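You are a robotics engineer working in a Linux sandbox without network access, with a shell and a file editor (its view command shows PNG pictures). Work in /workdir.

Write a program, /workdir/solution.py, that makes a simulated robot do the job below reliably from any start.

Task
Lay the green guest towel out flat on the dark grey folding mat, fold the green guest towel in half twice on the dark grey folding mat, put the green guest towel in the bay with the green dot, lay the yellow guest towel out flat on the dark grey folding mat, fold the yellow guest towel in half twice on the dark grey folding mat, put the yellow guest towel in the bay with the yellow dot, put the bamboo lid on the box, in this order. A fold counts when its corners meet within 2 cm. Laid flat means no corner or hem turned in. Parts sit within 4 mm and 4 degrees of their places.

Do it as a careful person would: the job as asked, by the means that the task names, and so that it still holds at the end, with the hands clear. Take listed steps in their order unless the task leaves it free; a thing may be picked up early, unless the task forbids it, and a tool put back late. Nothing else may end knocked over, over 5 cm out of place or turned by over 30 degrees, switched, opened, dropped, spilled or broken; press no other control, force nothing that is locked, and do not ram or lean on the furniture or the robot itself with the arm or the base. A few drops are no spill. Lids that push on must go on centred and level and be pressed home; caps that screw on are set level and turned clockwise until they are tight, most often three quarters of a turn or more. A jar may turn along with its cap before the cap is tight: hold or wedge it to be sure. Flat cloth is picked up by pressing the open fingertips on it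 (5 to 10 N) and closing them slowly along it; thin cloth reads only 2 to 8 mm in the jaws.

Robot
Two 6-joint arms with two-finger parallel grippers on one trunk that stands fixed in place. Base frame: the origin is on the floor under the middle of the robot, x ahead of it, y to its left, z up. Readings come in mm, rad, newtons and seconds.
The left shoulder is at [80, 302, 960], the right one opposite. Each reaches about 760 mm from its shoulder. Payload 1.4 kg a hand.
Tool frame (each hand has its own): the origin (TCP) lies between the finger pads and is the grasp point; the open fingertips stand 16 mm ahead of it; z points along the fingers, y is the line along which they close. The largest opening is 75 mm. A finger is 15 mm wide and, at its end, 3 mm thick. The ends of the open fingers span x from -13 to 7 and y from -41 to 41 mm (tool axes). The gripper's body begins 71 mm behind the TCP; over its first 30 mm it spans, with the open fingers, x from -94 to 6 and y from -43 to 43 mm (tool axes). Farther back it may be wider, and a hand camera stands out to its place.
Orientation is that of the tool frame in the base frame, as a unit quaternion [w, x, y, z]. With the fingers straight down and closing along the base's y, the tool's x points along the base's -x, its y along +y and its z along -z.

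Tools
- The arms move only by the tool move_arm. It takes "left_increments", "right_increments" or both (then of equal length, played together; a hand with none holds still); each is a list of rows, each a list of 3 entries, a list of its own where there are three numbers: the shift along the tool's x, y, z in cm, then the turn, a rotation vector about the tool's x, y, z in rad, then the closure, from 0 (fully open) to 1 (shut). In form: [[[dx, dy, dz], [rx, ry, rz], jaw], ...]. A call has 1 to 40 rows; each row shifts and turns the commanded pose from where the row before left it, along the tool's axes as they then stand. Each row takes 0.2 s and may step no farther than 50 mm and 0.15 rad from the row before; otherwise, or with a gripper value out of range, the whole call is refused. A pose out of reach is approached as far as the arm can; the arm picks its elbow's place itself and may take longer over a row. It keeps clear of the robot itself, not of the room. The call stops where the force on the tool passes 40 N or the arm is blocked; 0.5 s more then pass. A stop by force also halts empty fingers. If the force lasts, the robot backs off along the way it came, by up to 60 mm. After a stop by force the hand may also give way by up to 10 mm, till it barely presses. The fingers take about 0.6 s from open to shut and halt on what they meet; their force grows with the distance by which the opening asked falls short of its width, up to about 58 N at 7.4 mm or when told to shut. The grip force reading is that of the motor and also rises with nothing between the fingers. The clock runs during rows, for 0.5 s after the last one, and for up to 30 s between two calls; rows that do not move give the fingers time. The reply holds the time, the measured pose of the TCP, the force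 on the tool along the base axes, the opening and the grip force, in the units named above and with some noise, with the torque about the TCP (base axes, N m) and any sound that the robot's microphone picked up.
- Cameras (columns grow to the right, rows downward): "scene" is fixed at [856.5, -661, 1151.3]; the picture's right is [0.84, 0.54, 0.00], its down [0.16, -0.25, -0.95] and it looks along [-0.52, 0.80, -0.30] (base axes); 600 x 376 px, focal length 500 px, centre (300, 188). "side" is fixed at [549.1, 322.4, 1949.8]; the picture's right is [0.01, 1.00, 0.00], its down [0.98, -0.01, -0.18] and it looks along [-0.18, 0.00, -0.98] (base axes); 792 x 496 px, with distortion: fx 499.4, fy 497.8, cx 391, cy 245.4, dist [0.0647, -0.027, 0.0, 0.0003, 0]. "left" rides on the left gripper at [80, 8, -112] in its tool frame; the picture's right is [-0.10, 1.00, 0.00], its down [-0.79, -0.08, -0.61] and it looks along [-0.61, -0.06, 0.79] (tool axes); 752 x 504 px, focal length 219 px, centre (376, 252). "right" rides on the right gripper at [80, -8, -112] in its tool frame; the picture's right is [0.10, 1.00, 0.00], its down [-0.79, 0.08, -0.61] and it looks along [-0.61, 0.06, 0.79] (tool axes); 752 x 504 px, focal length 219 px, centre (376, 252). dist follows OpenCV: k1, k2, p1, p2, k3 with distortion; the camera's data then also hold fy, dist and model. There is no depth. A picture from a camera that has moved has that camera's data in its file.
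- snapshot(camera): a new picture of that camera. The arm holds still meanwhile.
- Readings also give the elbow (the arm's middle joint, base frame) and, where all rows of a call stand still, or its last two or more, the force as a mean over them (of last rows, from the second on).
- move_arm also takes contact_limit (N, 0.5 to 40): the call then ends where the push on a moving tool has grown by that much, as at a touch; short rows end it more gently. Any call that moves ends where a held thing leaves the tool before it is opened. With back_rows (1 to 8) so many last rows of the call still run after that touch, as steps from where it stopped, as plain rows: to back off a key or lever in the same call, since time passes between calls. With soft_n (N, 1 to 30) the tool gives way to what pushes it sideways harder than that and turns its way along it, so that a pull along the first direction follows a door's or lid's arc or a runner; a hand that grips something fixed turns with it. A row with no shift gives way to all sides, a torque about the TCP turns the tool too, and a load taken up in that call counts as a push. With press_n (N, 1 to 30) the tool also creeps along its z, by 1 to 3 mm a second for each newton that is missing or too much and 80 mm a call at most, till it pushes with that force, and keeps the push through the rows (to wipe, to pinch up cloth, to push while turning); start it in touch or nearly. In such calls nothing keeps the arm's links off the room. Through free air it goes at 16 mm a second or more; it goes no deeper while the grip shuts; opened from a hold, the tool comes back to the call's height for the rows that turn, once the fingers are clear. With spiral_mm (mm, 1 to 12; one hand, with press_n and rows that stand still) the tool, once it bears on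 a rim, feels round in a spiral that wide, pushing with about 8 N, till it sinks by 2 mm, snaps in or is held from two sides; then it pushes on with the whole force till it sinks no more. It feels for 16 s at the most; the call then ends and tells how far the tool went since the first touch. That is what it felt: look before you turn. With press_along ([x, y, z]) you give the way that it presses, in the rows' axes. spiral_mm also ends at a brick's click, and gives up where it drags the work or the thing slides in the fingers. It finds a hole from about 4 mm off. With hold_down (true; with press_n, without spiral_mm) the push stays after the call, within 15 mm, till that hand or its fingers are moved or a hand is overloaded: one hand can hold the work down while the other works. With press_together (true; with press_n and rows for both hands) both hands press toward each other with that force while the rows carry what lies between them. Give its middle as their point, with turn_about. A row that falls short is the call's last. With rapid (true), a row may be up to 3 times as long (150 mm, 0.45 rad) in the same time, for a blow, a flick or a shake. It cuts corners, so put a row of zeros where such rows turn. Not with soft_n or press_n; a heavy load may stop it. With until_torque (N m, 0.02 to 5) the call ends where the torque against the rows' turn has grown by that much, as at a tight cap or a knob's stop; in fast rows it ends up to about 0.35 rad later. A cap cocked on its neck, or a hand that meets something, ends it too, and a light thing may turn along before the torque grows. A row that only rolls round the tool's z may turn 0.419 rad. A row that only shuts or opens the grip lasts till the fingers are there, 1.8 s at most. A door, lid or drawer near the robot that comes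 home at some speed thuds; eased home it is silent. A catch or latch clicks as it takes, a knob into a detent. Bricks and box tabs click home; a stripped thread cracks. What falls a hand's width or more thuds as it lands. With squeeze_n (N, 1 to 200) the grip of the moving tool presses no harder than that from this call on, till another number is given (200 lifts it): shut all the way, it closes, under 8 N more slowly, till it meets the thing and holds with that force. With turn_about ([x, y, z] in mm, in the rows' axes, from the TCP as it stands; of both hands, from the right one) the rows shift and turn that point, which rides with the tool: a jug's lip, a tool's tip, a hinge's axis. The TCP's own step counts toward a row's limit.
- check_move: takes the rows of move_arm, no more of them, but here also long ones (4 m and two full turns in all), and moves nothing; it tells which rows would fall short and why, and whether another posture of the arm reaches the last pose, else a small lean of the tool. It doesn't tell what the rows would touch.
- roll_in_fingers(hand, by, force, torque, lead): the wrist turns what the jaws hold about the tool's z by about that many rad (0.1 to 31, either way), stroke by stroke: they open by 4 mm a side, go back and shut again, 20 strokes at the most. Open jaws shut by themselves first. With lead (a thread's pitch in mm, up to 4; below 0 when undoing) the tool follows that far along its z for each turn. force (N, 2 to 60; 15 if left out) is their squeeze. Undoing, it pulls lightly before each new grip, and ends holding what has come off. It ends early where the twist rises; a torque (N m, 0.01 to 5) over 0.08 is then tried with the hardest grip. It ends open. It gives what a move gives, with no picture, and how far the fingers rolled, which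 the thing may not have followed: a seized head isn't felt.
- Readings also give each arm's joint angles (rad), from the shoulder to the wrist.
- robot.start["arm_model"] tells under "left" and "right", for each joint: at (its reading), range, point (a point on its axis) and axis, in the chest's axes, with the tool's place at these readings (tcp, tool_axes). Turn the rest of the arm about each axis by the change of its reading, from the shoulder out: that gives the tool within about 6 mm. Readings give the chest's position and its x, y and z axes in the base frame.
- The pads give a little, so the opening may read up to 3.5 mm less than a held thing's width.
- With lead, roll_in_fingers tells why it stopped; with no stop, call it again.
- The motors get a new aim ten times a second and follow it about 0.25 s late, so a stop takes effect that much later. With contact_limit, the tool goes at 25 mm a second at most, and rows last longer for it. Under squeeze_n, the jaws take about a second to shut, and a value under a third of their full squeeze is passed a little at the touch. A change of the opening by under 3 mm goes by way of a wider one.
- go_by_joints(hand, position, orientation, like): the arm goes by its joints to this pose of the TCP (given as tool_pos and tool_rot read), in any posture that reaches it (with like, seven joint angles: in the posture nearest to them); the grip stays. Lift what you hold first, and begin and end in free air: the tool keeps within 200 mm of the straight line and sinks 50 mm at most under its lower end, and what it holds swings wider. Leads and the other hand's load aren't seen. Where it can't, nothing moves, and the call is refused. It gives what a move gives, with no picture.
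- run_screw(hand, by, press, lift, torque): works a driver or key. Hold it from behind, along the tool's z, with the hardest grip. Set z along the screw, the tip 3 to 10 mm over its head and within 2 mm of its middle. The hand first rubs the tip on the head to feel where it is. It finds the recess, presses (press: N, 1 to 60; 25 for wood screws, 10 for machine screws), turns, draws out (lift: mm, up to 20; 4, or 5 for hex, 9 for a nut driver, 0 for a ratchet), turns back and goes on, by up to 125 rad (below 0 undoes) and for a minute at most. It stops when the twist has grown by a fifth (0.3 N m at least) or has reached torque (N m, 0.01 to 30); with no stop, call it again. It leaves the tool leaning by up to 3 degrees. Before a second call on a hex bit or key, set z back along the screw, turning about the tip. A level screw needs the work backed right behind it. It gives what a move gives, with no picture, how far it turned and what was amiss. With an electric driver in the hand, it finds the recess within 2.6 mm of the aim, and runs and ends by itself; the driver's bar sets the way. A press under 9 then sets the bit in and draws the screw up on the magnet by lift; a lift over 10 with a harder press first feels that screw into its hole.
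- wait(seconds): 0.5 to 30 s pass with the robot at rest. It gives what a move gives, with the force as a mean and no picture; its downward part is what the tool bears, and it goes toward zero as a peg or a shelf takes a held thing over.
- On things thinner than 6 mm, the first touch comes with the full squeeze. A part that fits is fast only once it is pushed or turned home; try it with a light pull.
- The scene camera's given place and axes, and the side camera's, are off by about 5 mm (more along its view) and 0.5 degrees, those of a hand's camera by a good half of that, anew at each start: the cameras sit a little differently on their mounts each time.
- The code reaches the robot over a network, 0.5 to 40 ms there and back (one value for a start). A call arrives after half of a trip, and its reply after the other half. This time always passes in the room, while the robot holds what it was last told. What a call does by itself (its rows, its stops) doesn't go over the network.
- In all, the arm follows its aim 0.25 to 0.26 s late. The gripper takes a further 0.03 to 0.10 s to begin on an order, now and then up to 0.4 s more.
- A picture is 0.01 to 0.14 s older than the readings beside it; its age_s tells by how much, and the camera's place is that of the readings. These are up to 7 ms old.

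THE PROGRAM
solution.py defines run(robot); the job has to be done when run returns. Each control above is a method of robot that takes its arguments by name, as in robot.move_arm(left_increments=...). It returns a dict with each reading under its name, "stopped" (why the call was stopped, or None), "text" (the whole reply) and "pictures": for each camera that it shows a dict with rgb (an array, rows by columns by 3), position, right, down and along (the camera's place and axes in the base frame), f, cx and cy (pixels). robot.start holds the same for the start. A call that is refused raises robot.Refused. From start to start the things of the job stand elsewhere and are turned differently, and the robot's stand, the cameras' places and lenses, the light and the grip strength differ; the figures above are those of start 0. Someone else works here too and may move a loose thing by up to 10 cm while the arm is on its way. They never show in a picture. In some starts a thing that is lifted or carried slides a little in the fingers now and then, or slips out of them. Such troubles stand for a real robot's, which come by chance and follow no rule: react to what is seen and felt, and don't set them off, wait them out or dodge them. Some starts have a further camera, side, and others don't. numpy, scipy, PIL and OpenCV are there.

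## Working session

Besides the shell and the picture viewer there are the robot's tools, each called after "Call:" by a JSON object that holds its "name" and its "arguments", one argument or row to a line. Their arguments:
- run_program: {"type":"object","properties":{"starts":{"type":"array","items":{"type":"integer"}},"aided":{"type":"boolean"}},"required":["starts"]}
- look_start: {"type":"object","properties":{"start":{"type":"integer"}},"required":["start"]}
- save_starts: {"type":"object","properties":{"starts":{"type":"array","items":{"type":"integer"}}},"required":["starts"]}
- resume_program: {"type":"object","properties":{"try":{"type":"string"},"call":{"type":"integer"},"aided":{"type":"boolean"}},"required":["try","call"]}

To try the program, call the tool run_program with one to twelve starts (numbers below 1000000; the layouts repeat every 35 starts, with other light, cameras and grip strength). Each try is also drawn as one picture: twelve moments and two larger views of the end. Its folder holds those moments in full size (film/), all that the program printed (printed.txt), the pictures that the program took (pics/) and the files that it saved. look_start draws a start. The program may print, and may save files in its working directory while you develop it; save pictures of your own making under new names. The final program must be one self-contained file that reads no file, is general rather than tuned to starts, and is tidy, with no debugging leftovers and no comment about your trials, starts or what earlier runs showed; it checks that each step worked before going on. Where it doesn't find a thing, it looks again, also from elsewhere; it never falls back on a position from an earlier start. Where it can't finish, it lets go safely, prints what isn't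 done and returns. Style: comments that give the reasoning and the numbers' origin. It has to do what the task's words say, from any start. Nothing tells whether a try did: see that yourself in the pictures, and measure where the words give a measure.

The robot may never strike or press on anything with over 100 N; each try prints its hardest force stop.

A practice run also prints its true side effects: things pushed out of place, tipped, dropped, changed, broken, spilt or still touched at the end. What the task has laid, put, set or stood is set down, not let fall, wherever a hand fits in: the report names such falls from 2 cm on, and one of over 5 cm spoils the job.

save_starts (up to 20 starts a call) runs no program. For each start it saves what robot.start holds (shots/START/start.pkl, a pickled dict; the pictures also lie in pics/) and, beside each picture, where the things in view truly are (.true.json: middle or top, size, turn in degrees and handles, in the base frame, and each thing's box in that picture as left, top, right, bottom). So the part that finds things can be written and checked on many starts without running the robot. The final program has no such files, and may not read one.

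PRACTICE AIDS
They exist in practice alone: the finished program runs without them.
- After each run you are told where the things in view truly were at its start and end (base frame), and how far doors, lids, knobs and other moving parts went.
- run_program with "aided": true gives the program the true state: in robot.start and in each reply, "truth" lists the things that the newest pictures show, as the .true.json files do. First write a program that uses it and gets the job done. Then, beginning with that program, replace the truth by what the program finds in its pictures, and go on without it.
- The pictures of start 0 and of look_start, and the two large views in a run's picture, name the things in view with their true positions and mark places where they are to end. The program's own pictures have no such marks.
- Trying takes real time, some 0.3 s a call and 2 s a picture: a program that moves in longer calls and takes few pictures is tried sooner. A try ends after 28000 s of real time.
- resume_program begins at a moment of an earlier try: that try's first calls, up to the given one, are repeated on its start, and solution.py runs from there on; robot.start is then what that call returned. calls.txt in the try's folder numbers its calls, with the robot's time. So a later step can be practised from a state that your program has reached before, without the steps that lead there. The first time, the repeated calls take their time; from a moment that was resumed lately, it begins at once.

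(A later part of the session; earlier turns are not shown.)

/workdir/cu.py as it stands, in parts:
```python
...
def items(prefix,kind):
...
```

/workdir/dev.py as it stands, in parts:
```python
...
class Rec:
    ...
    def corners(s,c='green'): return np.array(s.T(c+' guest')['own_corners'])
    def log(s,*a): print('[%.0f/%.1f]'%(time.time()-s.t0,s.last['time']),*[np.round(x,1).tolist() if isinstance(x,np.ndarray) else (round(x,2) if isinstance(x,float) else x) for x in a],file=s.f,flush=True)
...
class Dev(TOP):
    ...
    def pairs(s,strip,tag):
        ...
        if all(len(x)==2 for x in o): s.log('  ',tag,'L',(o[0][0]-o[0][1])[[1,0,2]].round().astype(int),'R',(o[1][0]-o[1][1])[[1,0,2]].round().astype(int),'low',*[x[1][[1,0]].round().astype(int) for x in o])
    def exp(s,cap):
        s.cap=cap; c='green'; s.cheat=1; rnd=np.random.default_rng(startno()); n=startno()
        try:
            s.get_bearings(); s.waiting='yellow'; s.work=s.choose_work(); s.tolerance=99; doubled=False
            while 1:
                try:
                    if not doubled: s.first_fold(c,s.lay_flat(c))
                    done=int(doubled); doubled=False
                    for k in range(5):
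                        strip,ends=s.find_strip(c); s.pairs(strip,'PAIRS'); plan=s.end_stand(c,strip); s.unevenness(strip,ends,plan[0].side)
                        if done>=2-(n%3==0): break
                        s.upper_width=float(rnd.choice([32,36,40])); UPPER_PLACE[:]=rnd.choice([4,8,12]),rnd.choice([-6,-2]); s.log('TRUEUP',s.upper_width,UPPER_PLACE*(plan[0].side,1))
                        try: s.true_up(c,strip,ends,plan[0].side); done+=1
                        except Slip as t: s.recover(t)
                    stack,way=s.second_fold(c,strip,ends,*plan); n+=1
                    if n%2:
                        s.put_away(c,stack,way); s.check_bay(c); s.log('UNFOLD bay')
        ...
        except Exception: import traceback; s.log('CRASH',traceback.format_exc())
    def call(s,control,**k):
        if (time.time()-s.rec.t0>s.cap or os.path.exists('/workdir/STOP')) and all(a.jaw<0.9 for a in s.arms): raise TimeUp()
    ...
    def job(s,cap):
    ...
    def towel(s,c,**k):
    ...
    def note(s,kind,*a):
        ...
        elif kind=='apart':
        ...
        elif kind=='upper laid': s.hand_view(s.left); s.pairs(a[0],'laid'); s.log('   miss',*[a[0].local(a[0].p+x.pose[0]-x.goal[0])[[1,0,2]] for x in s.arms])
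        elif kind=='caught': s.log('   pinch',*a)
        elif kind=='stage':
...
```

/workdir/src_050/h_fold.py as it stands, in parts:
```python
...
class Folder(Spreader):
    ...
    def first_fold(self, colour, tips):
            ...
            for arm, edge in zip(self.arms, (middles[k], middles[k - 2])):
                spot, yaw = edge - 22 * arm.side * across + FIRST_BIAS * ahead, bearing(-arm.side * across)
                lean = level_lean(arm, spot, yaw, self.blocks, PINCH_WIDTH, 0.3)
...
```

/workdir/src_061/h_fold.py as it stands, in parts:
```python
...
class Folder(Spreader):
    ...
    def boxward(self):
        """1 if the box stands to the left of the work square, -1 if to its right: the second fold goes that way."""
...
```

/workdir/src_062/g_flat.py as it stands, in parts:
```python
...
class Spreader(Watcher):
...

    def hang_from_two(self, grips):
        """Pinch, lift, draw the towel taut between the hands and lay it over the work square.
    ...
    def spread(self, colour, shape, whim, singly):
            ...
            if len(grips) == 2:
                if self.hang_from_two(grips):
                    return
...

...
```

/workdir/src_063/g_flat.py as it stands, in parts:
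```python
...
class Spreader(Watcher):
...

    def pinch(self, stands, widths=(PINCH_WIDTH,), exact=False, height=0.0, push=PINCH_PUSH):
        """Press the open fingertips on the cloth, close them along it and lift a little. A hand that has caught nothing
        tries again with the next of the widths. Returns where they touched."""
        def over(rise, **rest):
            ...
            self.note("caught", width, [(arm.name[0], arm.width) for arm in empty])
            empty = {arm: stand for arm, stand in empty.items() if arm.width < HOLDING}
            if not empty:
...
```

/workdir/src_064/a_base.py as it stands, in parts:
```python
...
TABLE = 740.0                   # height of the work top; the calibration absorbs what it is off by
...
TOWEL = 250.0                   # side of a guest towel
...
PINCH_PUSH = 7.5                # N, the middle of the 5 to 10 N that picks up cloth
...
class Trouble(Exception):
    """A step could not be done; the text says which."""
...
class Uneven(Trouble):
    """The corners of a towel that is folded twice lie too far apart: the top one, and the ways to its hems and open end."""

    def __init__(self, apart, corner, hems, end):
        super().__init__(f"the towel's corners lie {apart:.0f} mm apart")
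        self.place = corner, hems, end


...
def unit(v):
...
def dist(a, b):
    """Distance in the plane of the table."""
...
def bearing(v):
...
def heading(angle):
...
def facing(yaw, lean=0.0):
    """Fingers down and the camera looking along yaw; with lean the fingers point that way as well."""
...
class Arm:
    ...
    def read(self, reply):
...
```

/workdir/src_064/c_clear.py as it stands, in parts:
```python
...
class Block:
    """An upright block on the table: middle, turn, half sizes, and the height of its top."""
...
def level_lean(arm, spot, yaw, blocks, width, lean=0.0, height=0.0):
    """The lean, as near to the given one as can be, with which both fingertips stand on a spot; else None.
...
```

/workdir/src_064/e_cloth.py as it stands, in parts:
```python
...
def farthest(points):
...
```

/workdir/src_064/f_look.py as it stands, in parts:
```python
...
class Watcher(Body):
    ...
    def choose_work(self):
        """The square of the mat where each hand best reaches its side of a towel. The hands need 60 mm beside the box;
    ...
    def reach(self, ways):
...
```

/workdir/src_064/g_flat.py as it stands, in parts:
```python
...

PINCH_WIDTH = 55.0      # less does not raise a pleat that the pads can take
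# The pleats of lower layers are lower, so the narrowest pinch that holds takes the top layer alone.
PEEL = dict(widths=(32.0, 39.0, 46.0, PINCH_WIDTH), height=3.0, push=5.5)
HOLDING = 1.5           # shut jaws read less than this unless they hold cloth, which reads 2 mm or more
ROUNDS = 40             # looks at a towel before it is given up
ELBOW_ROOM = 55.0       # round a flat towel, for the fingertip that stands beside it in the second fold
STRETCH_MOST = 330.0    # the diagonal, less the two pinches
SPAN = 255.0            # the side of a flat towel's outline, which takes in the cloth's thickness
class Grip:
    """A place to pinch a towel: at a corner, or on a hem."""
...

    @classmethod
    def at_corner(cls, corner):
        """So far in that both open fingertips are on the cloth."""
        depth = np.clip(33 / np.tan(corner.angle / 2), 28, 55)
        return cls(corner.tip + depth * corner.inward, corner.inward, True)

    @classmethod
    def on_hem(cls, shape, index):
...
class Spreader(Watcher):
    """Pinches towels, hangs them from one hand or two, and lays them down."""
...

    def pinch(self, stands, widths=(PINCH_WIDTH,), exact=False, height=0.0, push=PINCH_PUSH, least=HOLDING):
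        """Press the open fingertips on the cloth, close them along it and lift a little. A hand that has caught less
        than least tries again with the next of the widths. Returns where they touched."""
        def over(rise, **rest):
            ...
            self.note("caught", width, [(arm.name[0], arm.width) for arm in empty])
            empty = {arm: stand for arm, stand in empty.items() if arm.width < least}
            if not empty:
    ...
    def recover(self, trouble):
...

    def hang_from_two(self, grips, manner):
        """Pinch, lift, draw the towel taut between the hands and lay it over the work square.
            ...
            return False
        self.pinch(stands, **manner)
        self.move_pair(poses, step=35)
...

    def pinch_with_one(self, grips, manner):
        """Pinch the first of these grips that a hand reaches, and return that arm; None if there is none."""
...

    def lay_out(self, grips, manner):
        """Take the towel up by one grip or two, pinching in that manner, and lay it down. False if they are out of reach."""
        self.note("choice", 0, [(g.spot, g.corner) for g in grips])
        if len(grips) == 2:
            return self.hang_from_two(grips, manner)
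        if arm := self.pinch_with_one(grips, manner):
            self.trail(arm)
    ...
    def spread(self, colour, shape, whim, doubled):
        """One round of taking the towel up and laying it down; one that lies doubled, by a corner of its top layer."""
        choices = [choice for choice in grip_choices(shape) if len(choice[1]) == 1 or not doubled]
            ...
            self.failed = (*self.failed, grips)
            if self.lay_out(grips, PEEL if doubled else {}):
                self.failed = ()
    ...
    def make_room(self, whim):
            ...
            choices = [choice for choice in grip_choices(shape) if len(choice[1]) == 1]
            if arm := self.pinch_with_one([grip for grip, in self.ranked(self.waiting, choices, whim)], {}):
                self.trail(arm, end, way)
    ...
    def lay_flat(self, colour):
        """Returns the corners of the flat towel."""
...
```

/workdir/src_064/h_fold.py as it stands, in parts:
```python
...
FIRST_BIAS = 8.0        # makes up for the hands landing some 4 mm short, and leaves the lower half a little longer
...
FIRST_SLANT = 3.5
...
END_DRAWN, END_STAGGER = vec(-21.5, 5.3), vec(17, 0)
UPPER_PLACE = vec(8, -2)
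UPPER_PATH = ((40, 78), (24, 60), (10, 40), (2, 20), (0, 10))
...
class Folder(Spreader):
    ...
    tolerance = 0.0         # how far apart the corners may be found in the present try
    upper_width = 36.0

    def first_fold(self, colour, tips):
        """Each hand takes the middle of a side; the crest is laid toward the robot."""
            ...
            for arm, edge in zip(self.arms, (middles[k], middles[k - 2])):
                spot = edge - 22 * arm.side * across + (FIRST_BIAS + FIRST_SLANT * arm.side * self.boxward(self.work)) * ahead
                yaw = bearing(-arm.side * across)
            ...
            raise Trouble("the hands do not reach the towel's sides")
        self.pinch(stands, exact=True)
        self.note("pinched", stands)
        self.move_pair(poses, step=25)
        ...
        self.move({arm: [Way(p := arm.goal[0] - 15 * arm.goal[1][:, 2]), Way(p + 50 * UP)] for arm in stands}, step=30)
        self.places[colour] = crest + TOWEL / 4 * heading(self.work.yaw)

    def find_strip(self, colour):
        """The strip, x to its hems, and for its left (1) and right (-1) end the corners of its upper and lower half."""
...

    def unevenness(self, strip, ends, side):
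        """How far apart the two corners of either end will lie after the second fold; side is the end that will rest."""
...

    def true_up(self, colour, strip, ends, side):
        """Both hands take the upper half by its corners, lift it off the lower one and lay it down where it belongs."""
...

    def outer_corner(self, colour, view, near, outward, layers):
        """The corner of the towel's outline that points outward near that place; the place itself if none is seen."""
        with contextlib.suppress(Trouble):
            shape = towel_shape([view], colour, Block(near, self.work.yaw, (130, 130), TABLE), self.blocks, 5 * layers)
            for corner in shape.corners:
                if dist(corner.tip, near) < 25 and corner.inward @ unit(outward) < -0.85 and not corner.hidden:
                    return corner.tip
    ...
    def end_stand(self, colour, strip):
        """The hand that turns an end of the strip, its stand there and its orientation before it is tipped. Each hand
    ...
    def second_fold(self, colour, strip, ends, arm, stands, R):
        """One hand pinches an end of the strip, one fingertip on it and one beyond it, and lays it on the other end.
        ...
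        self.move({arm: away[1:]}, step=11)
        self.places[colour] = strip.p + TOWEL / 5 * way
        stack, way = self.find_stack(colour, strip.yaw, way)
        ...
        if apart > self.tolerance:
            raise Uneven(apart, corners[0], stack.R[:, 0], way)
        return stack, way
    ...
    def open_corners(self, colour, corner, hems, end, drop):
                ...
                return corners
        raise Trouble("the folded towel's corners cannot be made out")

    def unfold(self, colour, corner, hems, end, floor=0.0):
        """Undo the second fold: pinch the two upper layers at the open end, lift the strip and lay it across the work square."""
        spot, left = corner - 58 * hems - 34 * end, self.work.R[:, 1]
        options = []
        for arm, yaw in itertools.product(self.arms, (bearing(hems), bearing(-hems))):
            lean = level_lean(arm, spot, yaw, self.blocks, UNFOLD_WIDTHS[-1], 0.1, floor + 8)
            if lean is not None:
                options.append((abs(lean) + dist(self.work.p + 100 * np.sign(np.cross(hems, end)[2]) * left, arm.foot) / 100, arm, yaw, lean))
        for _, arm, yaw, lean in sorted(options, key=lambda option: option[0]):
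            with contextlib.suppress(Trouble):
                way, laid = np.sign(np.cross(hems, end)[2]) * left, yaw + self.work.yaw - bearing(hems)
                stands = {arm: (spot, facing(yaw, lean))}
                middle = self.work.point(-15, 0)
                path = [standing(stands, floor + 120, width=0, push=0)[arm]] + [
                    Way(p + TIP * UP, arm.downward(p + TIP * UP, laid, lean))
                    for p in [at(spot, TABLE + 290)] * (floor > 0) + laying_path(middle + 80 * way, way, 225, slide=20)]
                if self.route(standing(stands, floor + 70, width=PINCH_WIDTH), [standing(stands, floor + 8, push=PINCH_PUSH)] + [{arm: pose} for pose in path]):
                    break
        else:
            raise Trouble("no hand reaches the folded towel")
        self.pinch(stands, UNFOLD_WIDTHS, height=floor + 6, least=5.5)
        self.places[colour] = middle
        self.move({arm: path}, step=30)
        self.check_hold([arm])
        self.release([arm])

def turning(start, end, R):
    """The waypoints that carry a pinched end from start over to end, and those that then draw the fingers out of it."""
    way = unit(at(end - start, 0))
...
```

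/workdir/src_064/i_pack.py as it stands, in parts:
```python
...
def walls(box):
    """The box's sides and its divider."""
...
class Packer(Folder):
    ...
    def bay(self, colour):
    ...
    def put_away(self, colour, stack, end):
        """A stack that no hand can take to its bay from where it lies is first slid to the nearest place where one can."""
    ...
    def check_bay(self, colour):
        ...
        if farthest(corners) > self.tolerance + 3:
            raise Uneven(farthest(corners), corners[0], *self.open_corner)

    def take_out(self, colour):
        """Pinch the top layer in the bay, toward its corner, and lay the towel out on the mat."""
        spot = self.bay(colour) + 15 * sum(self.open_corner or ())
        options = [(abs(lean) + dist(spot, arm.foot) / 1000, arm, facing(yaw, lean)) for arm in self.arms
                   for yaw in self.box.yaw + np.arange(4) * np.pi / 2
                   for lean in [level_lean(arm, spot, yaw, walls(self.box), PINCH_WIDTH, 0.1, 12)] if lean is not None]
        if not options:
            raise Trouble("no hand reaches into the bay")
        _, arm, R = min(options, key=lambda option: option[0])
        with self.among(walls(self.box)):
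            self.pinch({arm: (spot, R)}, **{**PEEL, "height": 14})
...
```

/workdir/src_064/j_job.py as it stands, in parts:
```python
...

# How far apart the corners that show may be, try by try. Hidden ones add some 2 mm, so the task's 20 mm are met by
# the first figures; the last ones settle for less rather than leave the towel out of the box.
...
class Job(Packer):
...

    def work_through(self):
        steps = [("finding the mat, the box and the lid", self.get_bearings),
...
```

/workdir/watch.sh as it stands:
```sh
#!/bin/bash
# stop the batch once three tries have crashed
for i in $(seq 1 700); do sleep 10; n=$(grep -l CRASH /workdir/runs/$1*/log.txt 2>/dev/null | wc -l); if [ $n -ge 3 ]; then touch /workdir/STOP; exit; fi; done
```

```bash
cd /workdir && python - <<'E'
import re
def sub(f,a,b,n=1):
    s=open('src/'+f).read(); assert s.count(a)>=1,(f,a); open('src/'+f,'w').write(s.replace(a,b) if n==0 else s.replace(a,b,n))
def cut(f,a,b):
    s=open('src/'+f).read(); i=s.index(a); j=s.index(b,i); open('src/'+f,'w').write(s[:i]+s[j:])
sub('a_base.py','''    """The corners of a towel that is folded twice lie too far apart: the top one, and the ways to its hems and open end."""

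    def __init__(self, apart, corner, hems, end):
        super().__init__(f"the towel's corners lie {apart:.0f} mm apart")
        self.place = corner, hems, end
''','''    """The corners of a folded towel lie too far apart; by these grips it can be opened again."""

    def __init__(self, apart, grips):
        super().__init__(f"the towel's corners lie {apart:.0f} mm apart")
        self.grips = grips
''')
g='g_flat.py'
sub(g,'''PINCH_WIDTH = 55.0      # less does not raise a pleat that the pads can take
# The pleats of lower layers are lower, so the narrowest pinch that holds takes the top layer alone.
PEEL = dict(widths=(32.0, 39.0, 46.0, PINCH_WIDTH), height=3.0, push=5.5)''','''PINCH_WIDTH = 55.0      # surely raises a pleat that the pads can take
# The pleats of lower layers are lower, so the narrowest pinch that holds takes the top layer alone.
PEEL = dict(widths=(32.0, 41.0, PINCH_WIDTH), height=3.0, push=5.5)''')
sub(g,'''ROUNDS = 40             # looks at a towel before it is given up
''','''ROUNDS = 15             # looks at a towel in one try at laying it flat
''')
sub(g,'''    @classmethod
    def on_hem''','''    @classmethod
    def on_top(cls, tip, hems, end):
        """At the corner of a folded towel's top layer."""
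        return cls(tip - 22 * (hems + end), -unit(hems + end), True)

    @classmethod
    def on_hem''')
sub(g,'''push=PINCH_PUSH, least=HOLDING):
        """Press the open fingertips on the cloth, close them along it and lift a little. A hand that has caught less
        than least tries again with the next of the widths. Returns where they touched."""''','''push=PINCH_PUSH):
        """Press the open fingertips on the cloth, close them along it and lift a little. A hand that has caught nothing
        tries again with the next of the widths. Returns where they touched."""''')
sub(g,'if arm.width < least}','if arm.width < HOLDING}')
sub(g,'def hang_from_two(self, grips, manner):','def hang_from_two(self, grips):')
sub(g,'self.pinch(stands, **manner)','self.pinch(stands, **PEEL)',0)
sub(g,'def pinch_with_one(self, grips, manner):','def pinch_with_one(self, grips):')
sub(g,'''    def lay_out(self, grips, manner):
        """Take the towel up by one grip or two, pinching in that manner, and lay it down. False if they are out of reach."""''','''    def lay_out(self, grips):
        """Take the towel up by one grip or two and lay it down. False if they are out of reach."""''')
sub(g,'self.hang_from_two(grips, manner)','self.hang_from_two(grips)')
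sub(g,'self.pinch_with_one(grips, manner)','self.pinch_with_one(grips)')
sub(g,'self.lay_out(grips, PEEL if doubled else {})','self.lay_out(grips)')
sub(g,'whim)], {}):','whim)]):')
sub(g,'by a corner of its top layer."""','by one corner only."""')
h='h_fold.py'
cut(h,'UPPER_PLACE =','LAYER = ')
sub(h,'    upper_width = 36.0\n','')
cut(h,'    def true_up(','    def outer_corner(')
cut(h,'    def unfold(','\ndef turning(')
sub(h,'(FIRST_BIAS + FIRST_SLANT * arm.side * self.boxward(self.work)) * ahead','FIRST_BIAS * ahead')
sub(h,'''        self.pinch(stands, exact=True)
''','''        strip = Block(crest + TOWEL / 4 * heading(self.work.yaw), self.work.yaw, (TOWEL / 4, SPAN / 2), TABLE)
        slant = FIRST_SLANT * self.end_stand(colour, strip)[0].side * heading(self.work.yaw - swing)
        stands = {arm: (spot + arm.side * slant, R) for arm, (spot, R) in stands.items()}
        self.pinch(stands, exact=True)
''')
sub(h,'self.places[colour] = crest + TOWEL / 4 * heading(self.work.yaw)','self.places[colour] = strip.p')
sub(h,'raise Uneven(apart, corners[0], stack.R[:, 0], way)','raise Uneven(apart, [Grip.on_top(corners[0], stack.R[:, 0], way)])')
sub(h,'''        raise Trouble("the folded towel's corners cannot be made out")

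''','''        raise Trouble("the folded towel's corners cannot be made out")

    def fold_twice(self, colour, tips):
        """Returns the stack, x to its hems, and the direction of its open end. A strip that would make an uneven stack
        is refused at once, while it is still easy to open."""
        self.first_fold(colour, tips)
        for _ in range(3):
            strip, ends = self.find_strip(colour)
            arm, stands, R = self.end_stand(colour, strip)
            apart = unevenness(strip, ends, arm.side)
            self.note("strip", strip, ends, arm.side, apart)
            if apart > self.tolerance:
                raise Uneven(apart, [Grip.on_top(upper, strip.R[:, 0], side * strip.R[:, 1]) for side, (upper, _) in ends.items()])
            try:
                return self.second_fold(colour, strip, ends, arm, stands, R)
            except Slip as slip:
                self.recover(slip)
        raise Trouble("the fingers do not catch the end of the strip")


def unevenness(strip, ends, side):
    """How far apart the two corners of either end will lie after the second fold; side is the end that will rest."""
    resting, turned = ((upper - lower) @ np.c_[side * strip.R[:, 1], strip.R[:, 0]] for upper, lower in (ends[side], ends[-side]))
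    return max(np.linalg.norm(resting), np.linalg.norm(END_STAGGER + turned * (-0.8, 0.8)))     # the layers slip as they turn

''')
cut(h,'    def unevenness(self','    def outer_corner(')
i='i_pack.py'
sub(i,'''            raise Uneven(farthest(corners), corners[0], *self.open_corner)''','''            raise Trouble("the towel's corners have come apart in the bay")''')
sub(i,'''        spot = self.bay(colour) + 15 * sum(self.open_corner or ())
        options = [(abs(lean) + dist(spot, arm.foot) / 1000, arm, facing(yaw, lean)) for arm in self.arms
                   for yaw in self.box.yaw + np.arange(4) * np.pi / 2
                   for lean in [level_lean(arm, spot, yaw, walls(self.box), PINCH_WIDTH, 0.1, 12)] if lean is not None]
        if not options:
            raise Trouble("no hand reaches into the bay")
        _, arm, R = min(options, key=lambda option: option[0])
''','''        options = [(abs(lean) + dist(spot, arm.foot) / 1000 - out / 25 - 0.5 * (eighth % 2), arm, spot, facing(yaw, lean))
                   for out in (35, 25, 15) for spot in [self.bay(colour) + out * sum(self.open_corner or ())]
                   for arm in self.arms for eighth in range(8) for yaw in [self.box.yaw + eighth * np.pi / 4]
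                   for lean in [level_lean(arm, spot, yaw, walls(self.box), PINCH_WIDTH, 0.1, 12)] if lean is not None]
        if not options:
            raise Trouble("no hand reaches into the bay")
        _, arm, spot, R = min(options, key=lambda option: option[0])
''')
s=open('src/j_job.py').read()
a=s.index('# How far apart'); b=s.index('    def work_through')
s=s[:a]+'''# Until how many seconds of work on a towel its corners may be seen how far apart. The measure is good to 2 mm, so the
# first figures keep to the task's 20 mm; the last ones settle for less rather than leave the towel out of the box.
TOLERANCES = ((1100, 19), (1500, 20), (1750, 22), (1950, 28), (2300, 60))


class Job(Packer):

    def do_towel(self, colour, waiting):
        """Flat, folded twice, into its bay; whatever comes out uneven is opened and begun again from the flat towel."""
        self.waiting, self.open_corner = waiting, None
        self.work = self.choose_work()
        begun, carried, boxed = self.reply["time"], False, False
        for _ in range(TRIES):
            self.tolerance = next((apart for until, apart in TOLERANCES if self.reply["time"] < begun + until), None)
            if self.tolerance is None:
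                break
            try:
                if boxed:
                    boxed = False
                    self.take_out(colour)
                tips = self.lay_flat(colour)
                carried = False
                try:
                    stack = self.fold_twice(colour, tips)
                except Uneven as uneven:
                    self.note("trouble", str(uneven))
                    self.places[colour] = self.work.p
                    self.lay_out(uneven.grips)
                    continue
                carried = True
                self.put_away(colour, *stack)
                boxed = True
                self.check_bay(colour)
                self.note("done", colour)
                return
            except Trouble as trouble:
                # A towel that is not on the table has slipped out of the fingers in its bay.
                boxed = boxed or (carried and isinstance(trouble, Lost))
                self.recover(trouble)
        raise Trouble(f"the {colour} towel is not folded and in its bay")

'''.replace('(2300, 60))\n','(2300, 60))\nTRIES = 40\n')+s[b:]
open('src/j_job.py','w').write(s)
d=open('dev.py').read()
a=d.index('    def exp(s,cap)'); b=d.index('    def call(s,control')
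d=d[:a]+d[b:]
d=d.replace("""        elif kind=='caught':""","""        elif kind=='strip':
            st,ends,side,ap=a; s.pairs(st,'PAIRS'); s.log('   strip side',side,'L',*[x for k in(1,-1) for x in [((ends[k][0]-ends[k][1])@st.R)[[1,0]],'R']][:-1],'uneven',float(ap),'tol',s.tolerance)
        elif kind=='caught':""")
open('dev.py','w').write(d)
E
cat t12.py mock.py | head -90; sed -n 26,75p src/h_fold.py
```

```text
from mock import *
import sys
from multiprocessing import Pool
def one(n):
  j=job(n); out=[]; j.robot.hold=4
  if j.box.local(j.mat.point(-100,0))[0]>0: j.box=Block(j.box.p,j.box.yaw+np.pi,CASE,BOX_TOP)
  for col in COLOURS:
    j.waiting='yellow' if col=='green' else None; j.work=j.choose_work(); r='%s w%s'%(col[0],j.mat.local(j.work.p)[:2].round().astype(int).tolist())
    N,E=heading(j.work.yaw),heading(j.work.yaw+np.pi/2); j.robot.hold=4; j.outer_corner=lambda c,v,near,*a:near
    try: j.first_fold(col,np.array([j.work.point(127*x,127*y) for x,y in((1,1),(-1,1),(-1,-1),(1,-1))]))
    except Trouble as t: r+=' F1:'+str(t)
    strip=Block(j.places.get(col,j.work.p),j.work.yaw,(64,127),TABLE); r+=' s%s'%strip.p[:2].astype(int).tolist()
    ends={s:np.array([strip.point(60,127*s,12),strip.point(66,127*s,12)]) for s in(1,-1)}
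    j.tolerance=17; notes=[]; j.note=lambda *a:notes.append(a)
    try: j.true_up(col,strip,ends,1); r+=' up %.2f %.2f'%tuple(np.arccos(-a.goal[1][2,2]) for a in j.arms)
    except Trouble as t: r+=' '+str(t)
    j.robot.hold=8; stack=Block(strip.p+37*E,strip.yaw,(65,65),TABLE); j.find_stack=lambda c,y,w:(stack,w); notes.clear()
    j.open_corners=lambda c,corner,*a:np.array([corner,corner+30*N])
    try: j.second_fold(col,strip,ends,*j.end_stand(col,strip))
    except Uneven as t:
        r+=' '+[a[1].name for a in notes if a[0]=='end'][0]
        try: j.unfold(col,*t.place); r+=' unfold '+notes[-1][2][0][0]
        except Trouble as t: r+=' '+str(t)
    except Trouble as t: r+=' '+str(t)
    with j.among(walls(j.box)):
        try: j.unfold(col,j.bay(col)+60*(N+E),N,E,6); r+=' bay '+notes[-1][2][0][0]
        except Trouble as t: r+=' '+str(t)
    out.append(r.ljust(68))
  return ' '.join([str(n).ljust(3),str(j.mat.p[:2].astype(int)),*out])
with Pool(2) as P: print('\n'.join(P.map(one,map(int,sys.argv[1:]))))
from dev import *
import vis
class Mock:
    """follows commands exactly; no pictures"""
    class Refused(Exception): pass
    def __init__(s,n):
        s.start=vis.start(n); s.r={k:v for k,v in s.start.items() if k not in('pictures',)}; s.r.update(stopped=None,text=''); s.t=0; s.hold=4.0
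    def move_arm(s,**k):
        for h in HANDS:
            rows=k.get(h+'_increments')
            if not rows: continue
            w,x,y,z=s.r[h+'_tool_rot']; R=Rotation.from_quat([x,y,z,w]).as_matrix(); p=vec(*s.r[h+'_tool_pos'])
            for d,t,j in rows: p=p+R@vec(*d)*10; R=R@rot(t)
            x,y,z,w=Rotation.from_matrix(R).as_quat(); s.r[h+'_tool_rot']=[w,x,y,z]; s.r[h+'_tool_pos']=p.tolist(); s.r[h+'_grip_width']=max(75*(1-j),s.hold); n=len(rows)
        s.r['time']+=n*.2+.5
        return dict(s.r)
    def check_move(s,**k): return dict(text='')
def job(n):
    m=Mock(n); j=TOP(m); j.note=lambda *a:None
    T=lambda n: vis.truth(m.start,n)
    j.mat=Block(T('folding mat')['top'],np.radians(T('folding mat')['yaw']+90),MAT,TABLE)
    j.box=Block(T('towel box')['centre'],np.radians(T('towel box')['yaw']+90),CASE,BOX_TOP); j.lid=Block(T('lid')['centre'],np.radians(T('lid')['yaw']+90),CASE,TABLE+13)
    j.waiting='yellow'; j.work=j.choose_work(); j.look=lambda a:None
    return j
# the inner layer's corner comes to lie from the outer one's.
END_DRAWN, END_STAGGER = vec(-21.5, 5.3), vec(17, 0)
LAYER = 6.0             # height of one layer


class Folder(Spreader):
    """Folds a flat towel in half twice."""

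    tolerance = 0.0         # how far apart the corners may be found in the present try

    def first_fold(self, colour, tips):
        """Each hand takes the middle of a side; the crest is laid toward the robot."""
        middles = (tips + np.roll(tips, -1, 0)) / 2
        options = []
        for k in range(4):
            across = unit(middles[k] - middles[k - 2])
            ahead = np.cross(across, UP)
            stands = {}
            for arm, edge in zip(self.arms, (middles[k], middles[k - 2])):
                spot = edge - 22 * arm.side * across + FIRST_BIAS * ahead
                yaw = bearing(-arm.side * across)
                lean = level_lean(arm, spot, yaw, self.blocks, PINCH_WIDTH, 0.3)
                if lean is not None:
                    stands[arm] = spot, facing(yaw, lean)
            if len(stands) == 2:
                options.append((wrap(self.work.yaw - bearing(ahead)), stands))
        for swing, stands in sorted(options, key=lambda option: abs(option[0])):
            crest, poses = self.doubling(stands, swing)
            if poses:
                break
        else:
            raise Trouble("the hands do not reach the towel's sides")
        strip = Block(crest + TOWEL / 4 * heading(self.work.yaw), self.work.yaw, (TOWEL / 4, SPAN / 2), TABLE)
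        slant = FIRST_SLANT * self.end_stand(colour, strip)[0].side * heading(self.work.yaw - swing)
        stands = {arm: (spot + arm.side * slant, R) for arm, (spot, R) in stands.items()}
        self.pinch(stands, exact=True)
        self.note("pinched", stands)
        self.move_pair(poses, step=25)
        self.check_hold(stands)
        # Drawn out level, the lower fingers do not lift the crest again.
        self.move({arm: Way(width=35) for arm in stands}, rest=1)
        self.move({arm: Way(arm.goal[0] - 25 * heading(self.work.yaw) + 4 * UP) for arm in stands}, step=12)
        self.move({arm: [Way(p := arm.goal[0] - 15 * arm.goal[1][:, 2]), Way(p + 50 * UP)] for arm in stands}, step=30)
        self.places[colour] = strip.p

    def find_strip(self, colour):
        """The strip, x to its hems, and for its left (1) and right (-1) end the corners of its upper and lower half."""
        shape = self.towel(colour, close=True)
        strip, filled = shape.rectangle(self.work.yaw)
        self.note("folded", colour, 1, shape, strip, filled)
```

```bash
cd /workdir && python - <<'E'
s=open('src/h_fold.py').read()
s=s.replace('''        slant = FIRST_SLANT * self.end_stand(colour, strip)[0].side * heading(self.work.yaw - swing)
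        stands = {arm: (spot + arm.side * slant, R) for arm, (spot, R) in stands.items()}
''','''        with contextlib.suppress(Trouble):
            slant = FIRST_SLANT * self.end_stand(colour, strip)[0].side * heading(self.work.yaw - swing)
            stands = {arm: (spot + arm.side * slant, R) for arm, (spot, R) in stands.items()}
''')
open('src/h_fold.py','w').write(s)
s=open('t12.py').read()
a=s.index("    try: j.true_up"); b=s.index("    out.append")
s=s[:a]+'''    j.robot.hold=8; stack=Block(strip.p+37*E,strip.yaw,(65,65),TABLE); j.find_stack=lambda c,y,w:(stack,w); notes.clear()
    j.open_corners=lambda c,corner,*a:np.array([corner,corner+30*N])
    try: j.second_fold(col,strip,ends,*j.end_stand(col,strip))
    except Uneven as t:
        r+=' '+[a[1].name for a in notes if a[0]=='end'][0]
        try: r+=' peel %d'%j.lay_out(t.grips)
        except Trouble as t: r+=' '+str(t)
    except Trouble as t: r+=' '+str(t)
    try: r+=' two %d'%j.lay_out([Grip.on_top(ends[s][0],N,s*E) for s in(1,-1)])
    except Trouble as t: r+=' '+str(t)
    j.open_corner=N,E; j.pinch=lambda st,**k:notes.append(st) or Spreader.pinch(j,st,**k)
    try: j.take_out(col); (a,(sp,R)),=[x for x in notes if isinstance(x,dict)][-1].items(); r+=' out %s %d %d'%(a.name[0],(sp-j.bay(col))@N,np.degrees(bearing(R[:,1]))%90)
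    except Trouble as t: r+=' '+str(t)
    del j.pinch
'''+s[b:]
open('t12.py','w').write(s)
E
time python t12.py 1 2 3 4 5 6 7 8 9 10 11 12 13 14 15 16 17 18 19 20 2>&1 | cut -c1-220
```

```text
1   [465 -95] g w[-40, 85] s[437, -10] left peel 1 two 1 out l 25 44               y w[-40, 85] s[437, -10] left peel 1 two 1 out l 35 45              
2   [415   5] g w[10, 85] s[467, 70] left peel 1 two 1 out l 25 44                 y w[10, -5] s[437, 0] left peel 1 two 1 out l 35 45                 
3   [465 -95] g w[-40, 85] s[437, -10] left peel 1 two 1 out l 25 44               y w[-40, 85] s[437, -10] left peel 1 two 1 out l 35 45              
4   [465 -95] g w[-40, 85] s[437, -10] left peel 1 two 1 out l 25 44               y w[-40, 85] s[437, -10] left peel 1 two 1 out l 35 45              
5   [415 -45] g w[10, 85] s[437, 30] left peel 1 two 1 out l 25 44                 y w[10, 45] s[437, 0] left peel 1 two 1 out l 35 45                 
6   [415 -95] g w[10, 85] s[437, -10] left peel 1 two 1 out l 25 44                y w[10, 85] s[437, -10] left peel 1 two 1 out l 35 45               
7   [465   5] g w[-40, 85] s[467, 70] left peel 1 two 1 out l 25 44                y w[-40, -5] s[437, 0] left peel 1 two 1 out l 35 45                
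8   [415 -45] g w[10, 85] s[437, 30] left peel 1 two 1 out l 25 44                 y w[10, 45] s[437, 0] left peel 1 two 1 out l 35 45                 
9   [ 415 -145] g w[10, 85] s[447, -40] left peel 1 two 1 out l 35 44                y w[10, 85] s[447, -40] left peel 1 two 1 out l 35 45               
10  [365 -95] g w[40, 85] s[437, -10] left peel 1 two 1 out l 25 44                y w[40, 85] s[437, -10] left peel 1 two 1 out l 35 45               
11  [ 365 -145] g w[40, 85] s[447, -40] left peel 1 two 1 out l 35 44                y w[40, 85] s[447, -40] left peel 1 two 1 out l 35 45               
12  [465 -45] g w[-40, 85] s[437, 30] left peel 1 two 1 out l 25 44                y w[-40, 45] s[437, 0] left peel 1 two 1 out l 35 45                
13  [465   5] g w[-40, 85] s[467, 70] left peel 1 two 1 out l 25 44                y w[-40, -5] s[437, 0] left peel 1 two 1 out l 35 45                
14  [365   5] g w[40, 85] s[467, 70] left peel 1 two 1 out l 25 44                 y w[40, -5] s[437, 0] left peel 1 two 1 out l 35 45                 
15  [365 -45] g w[40, 85] s[437, 30] left peel 1 two 1 out l 25 44                 y w[40, 45] s[437, 0] left peel 1 two 1 out l 35 45                 
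16  [ 465 -145] g w[-40, 85] s[447, -40] left peel 1 the left hand would hit something out l 25 44 y w[-40, 85] s[447, -40] left peel 1 the left hand would hit something out l 35 45
17  [415 -45] g w[10, 85] s[437, 30] left peel 1 two 1 out l 25 44                 y w[10, 45] s[437, 0] left peel 1 two 1 out l 35 45                 
18  [465 -95] g w[-40, 85] s[437, -10] left peel 1 two 1 out l 25 44               y w[-40, 85] s[437, -10] left peel 1 two 1 out l 35 45              
19  [465 -45] g w[-40, 85] s[437, 30] left peel 1 two 1 out l 25 44                y w[-40, 45] s[437, 0] left peel 1 two 1 out l 35 45                
20  [515 -95] g w[-40, 85] s[437, -10] left peel 1 the left hand would hit something out l 25 44 y w[-40, 85] s[437, -10] left peel 1 the left hand would hit something out l 35 45
real	1m1.798s
user	1m51.498s
sys	0m0.183s
```

```bash
cd /workdir && pkill -f watch.sh; cat > solution.py <<'E'
import sys; sys.path.insert(0,'/workdir')
from dev import *
def run(robot): Dev(robot).job(2900)
E
rm -f STOP; (nohup bash watch.sh 065 >/dev/null 2>&1 &) ; python -c "
from dev import *
print(Dev.__mro__)"; python -m pyflakes --version 2>/dev/null; python build.py /tmp/s.py && python -m pyflakes /tmp/s.py; grep -n "outer_corner\|s.pairs\|s.colour" dev.py | cut -c1-140
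```

```text
(<class 'dev.Dev'>, <class 'dev.Job'>, <class 'dev.Packer'>, <class 'dev.Folder'>, <class 'dev.Spreader'>, <class 'dev.Watcher'>, <class 'dev.Body'>, <class 'object'>)
2259 lines
57:    def outer_corner(s,c,view,near,out,layers):
58:        r=super().outer_corner(c,view,near,out,layers)
66:        C=strip.local(s.tc(s.colour)); o=[sorted([q for q in C if q[1]*k>0],key=lambda q:-q[2]) for k in(1,-1)]
86:        s.viewids=[]; s.colour=c; return super().towel(c,**k)
100:            c,sh,tips=a; s.nshape+=1; s.colour=c; t=s.rec.T(c+' guest') if s.aided() else None
110:                C=s.tc(s.colour); T=[x.pose[0]+TIP*x.pose[1][:,2] for x in a[0]]; y=[x.pose[1][:,1] for x in a[0]][0]; y=y*np.sign(y@(he
124:        elif kind=='upper': s.pairs(a[0],'held'); s.log('   shifts',*[a[0].local(a[0].p+x)[[1,0]] for x in a[3].values()])
125:        elif kind=='upper laid': s.hand_view(s.left); s.pairs(a[0],'laid'); s.log('   miss',*[a[0].local(a[0].p+x.pose[0]-x.goal[0])[[1,
127:            st,ends,side,ap=a; s.pairs(st,'PAIRS'); s.log('   strip side',side,'L',*[x for k in(1,-1) for x in [((ends[k][0]-ends[k][1])
133:                C=s.tc(s.colour)[o]; D=C-arm.tip; F=np.c_[E,N,UP]
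python3.13: No module named pyflakes
```

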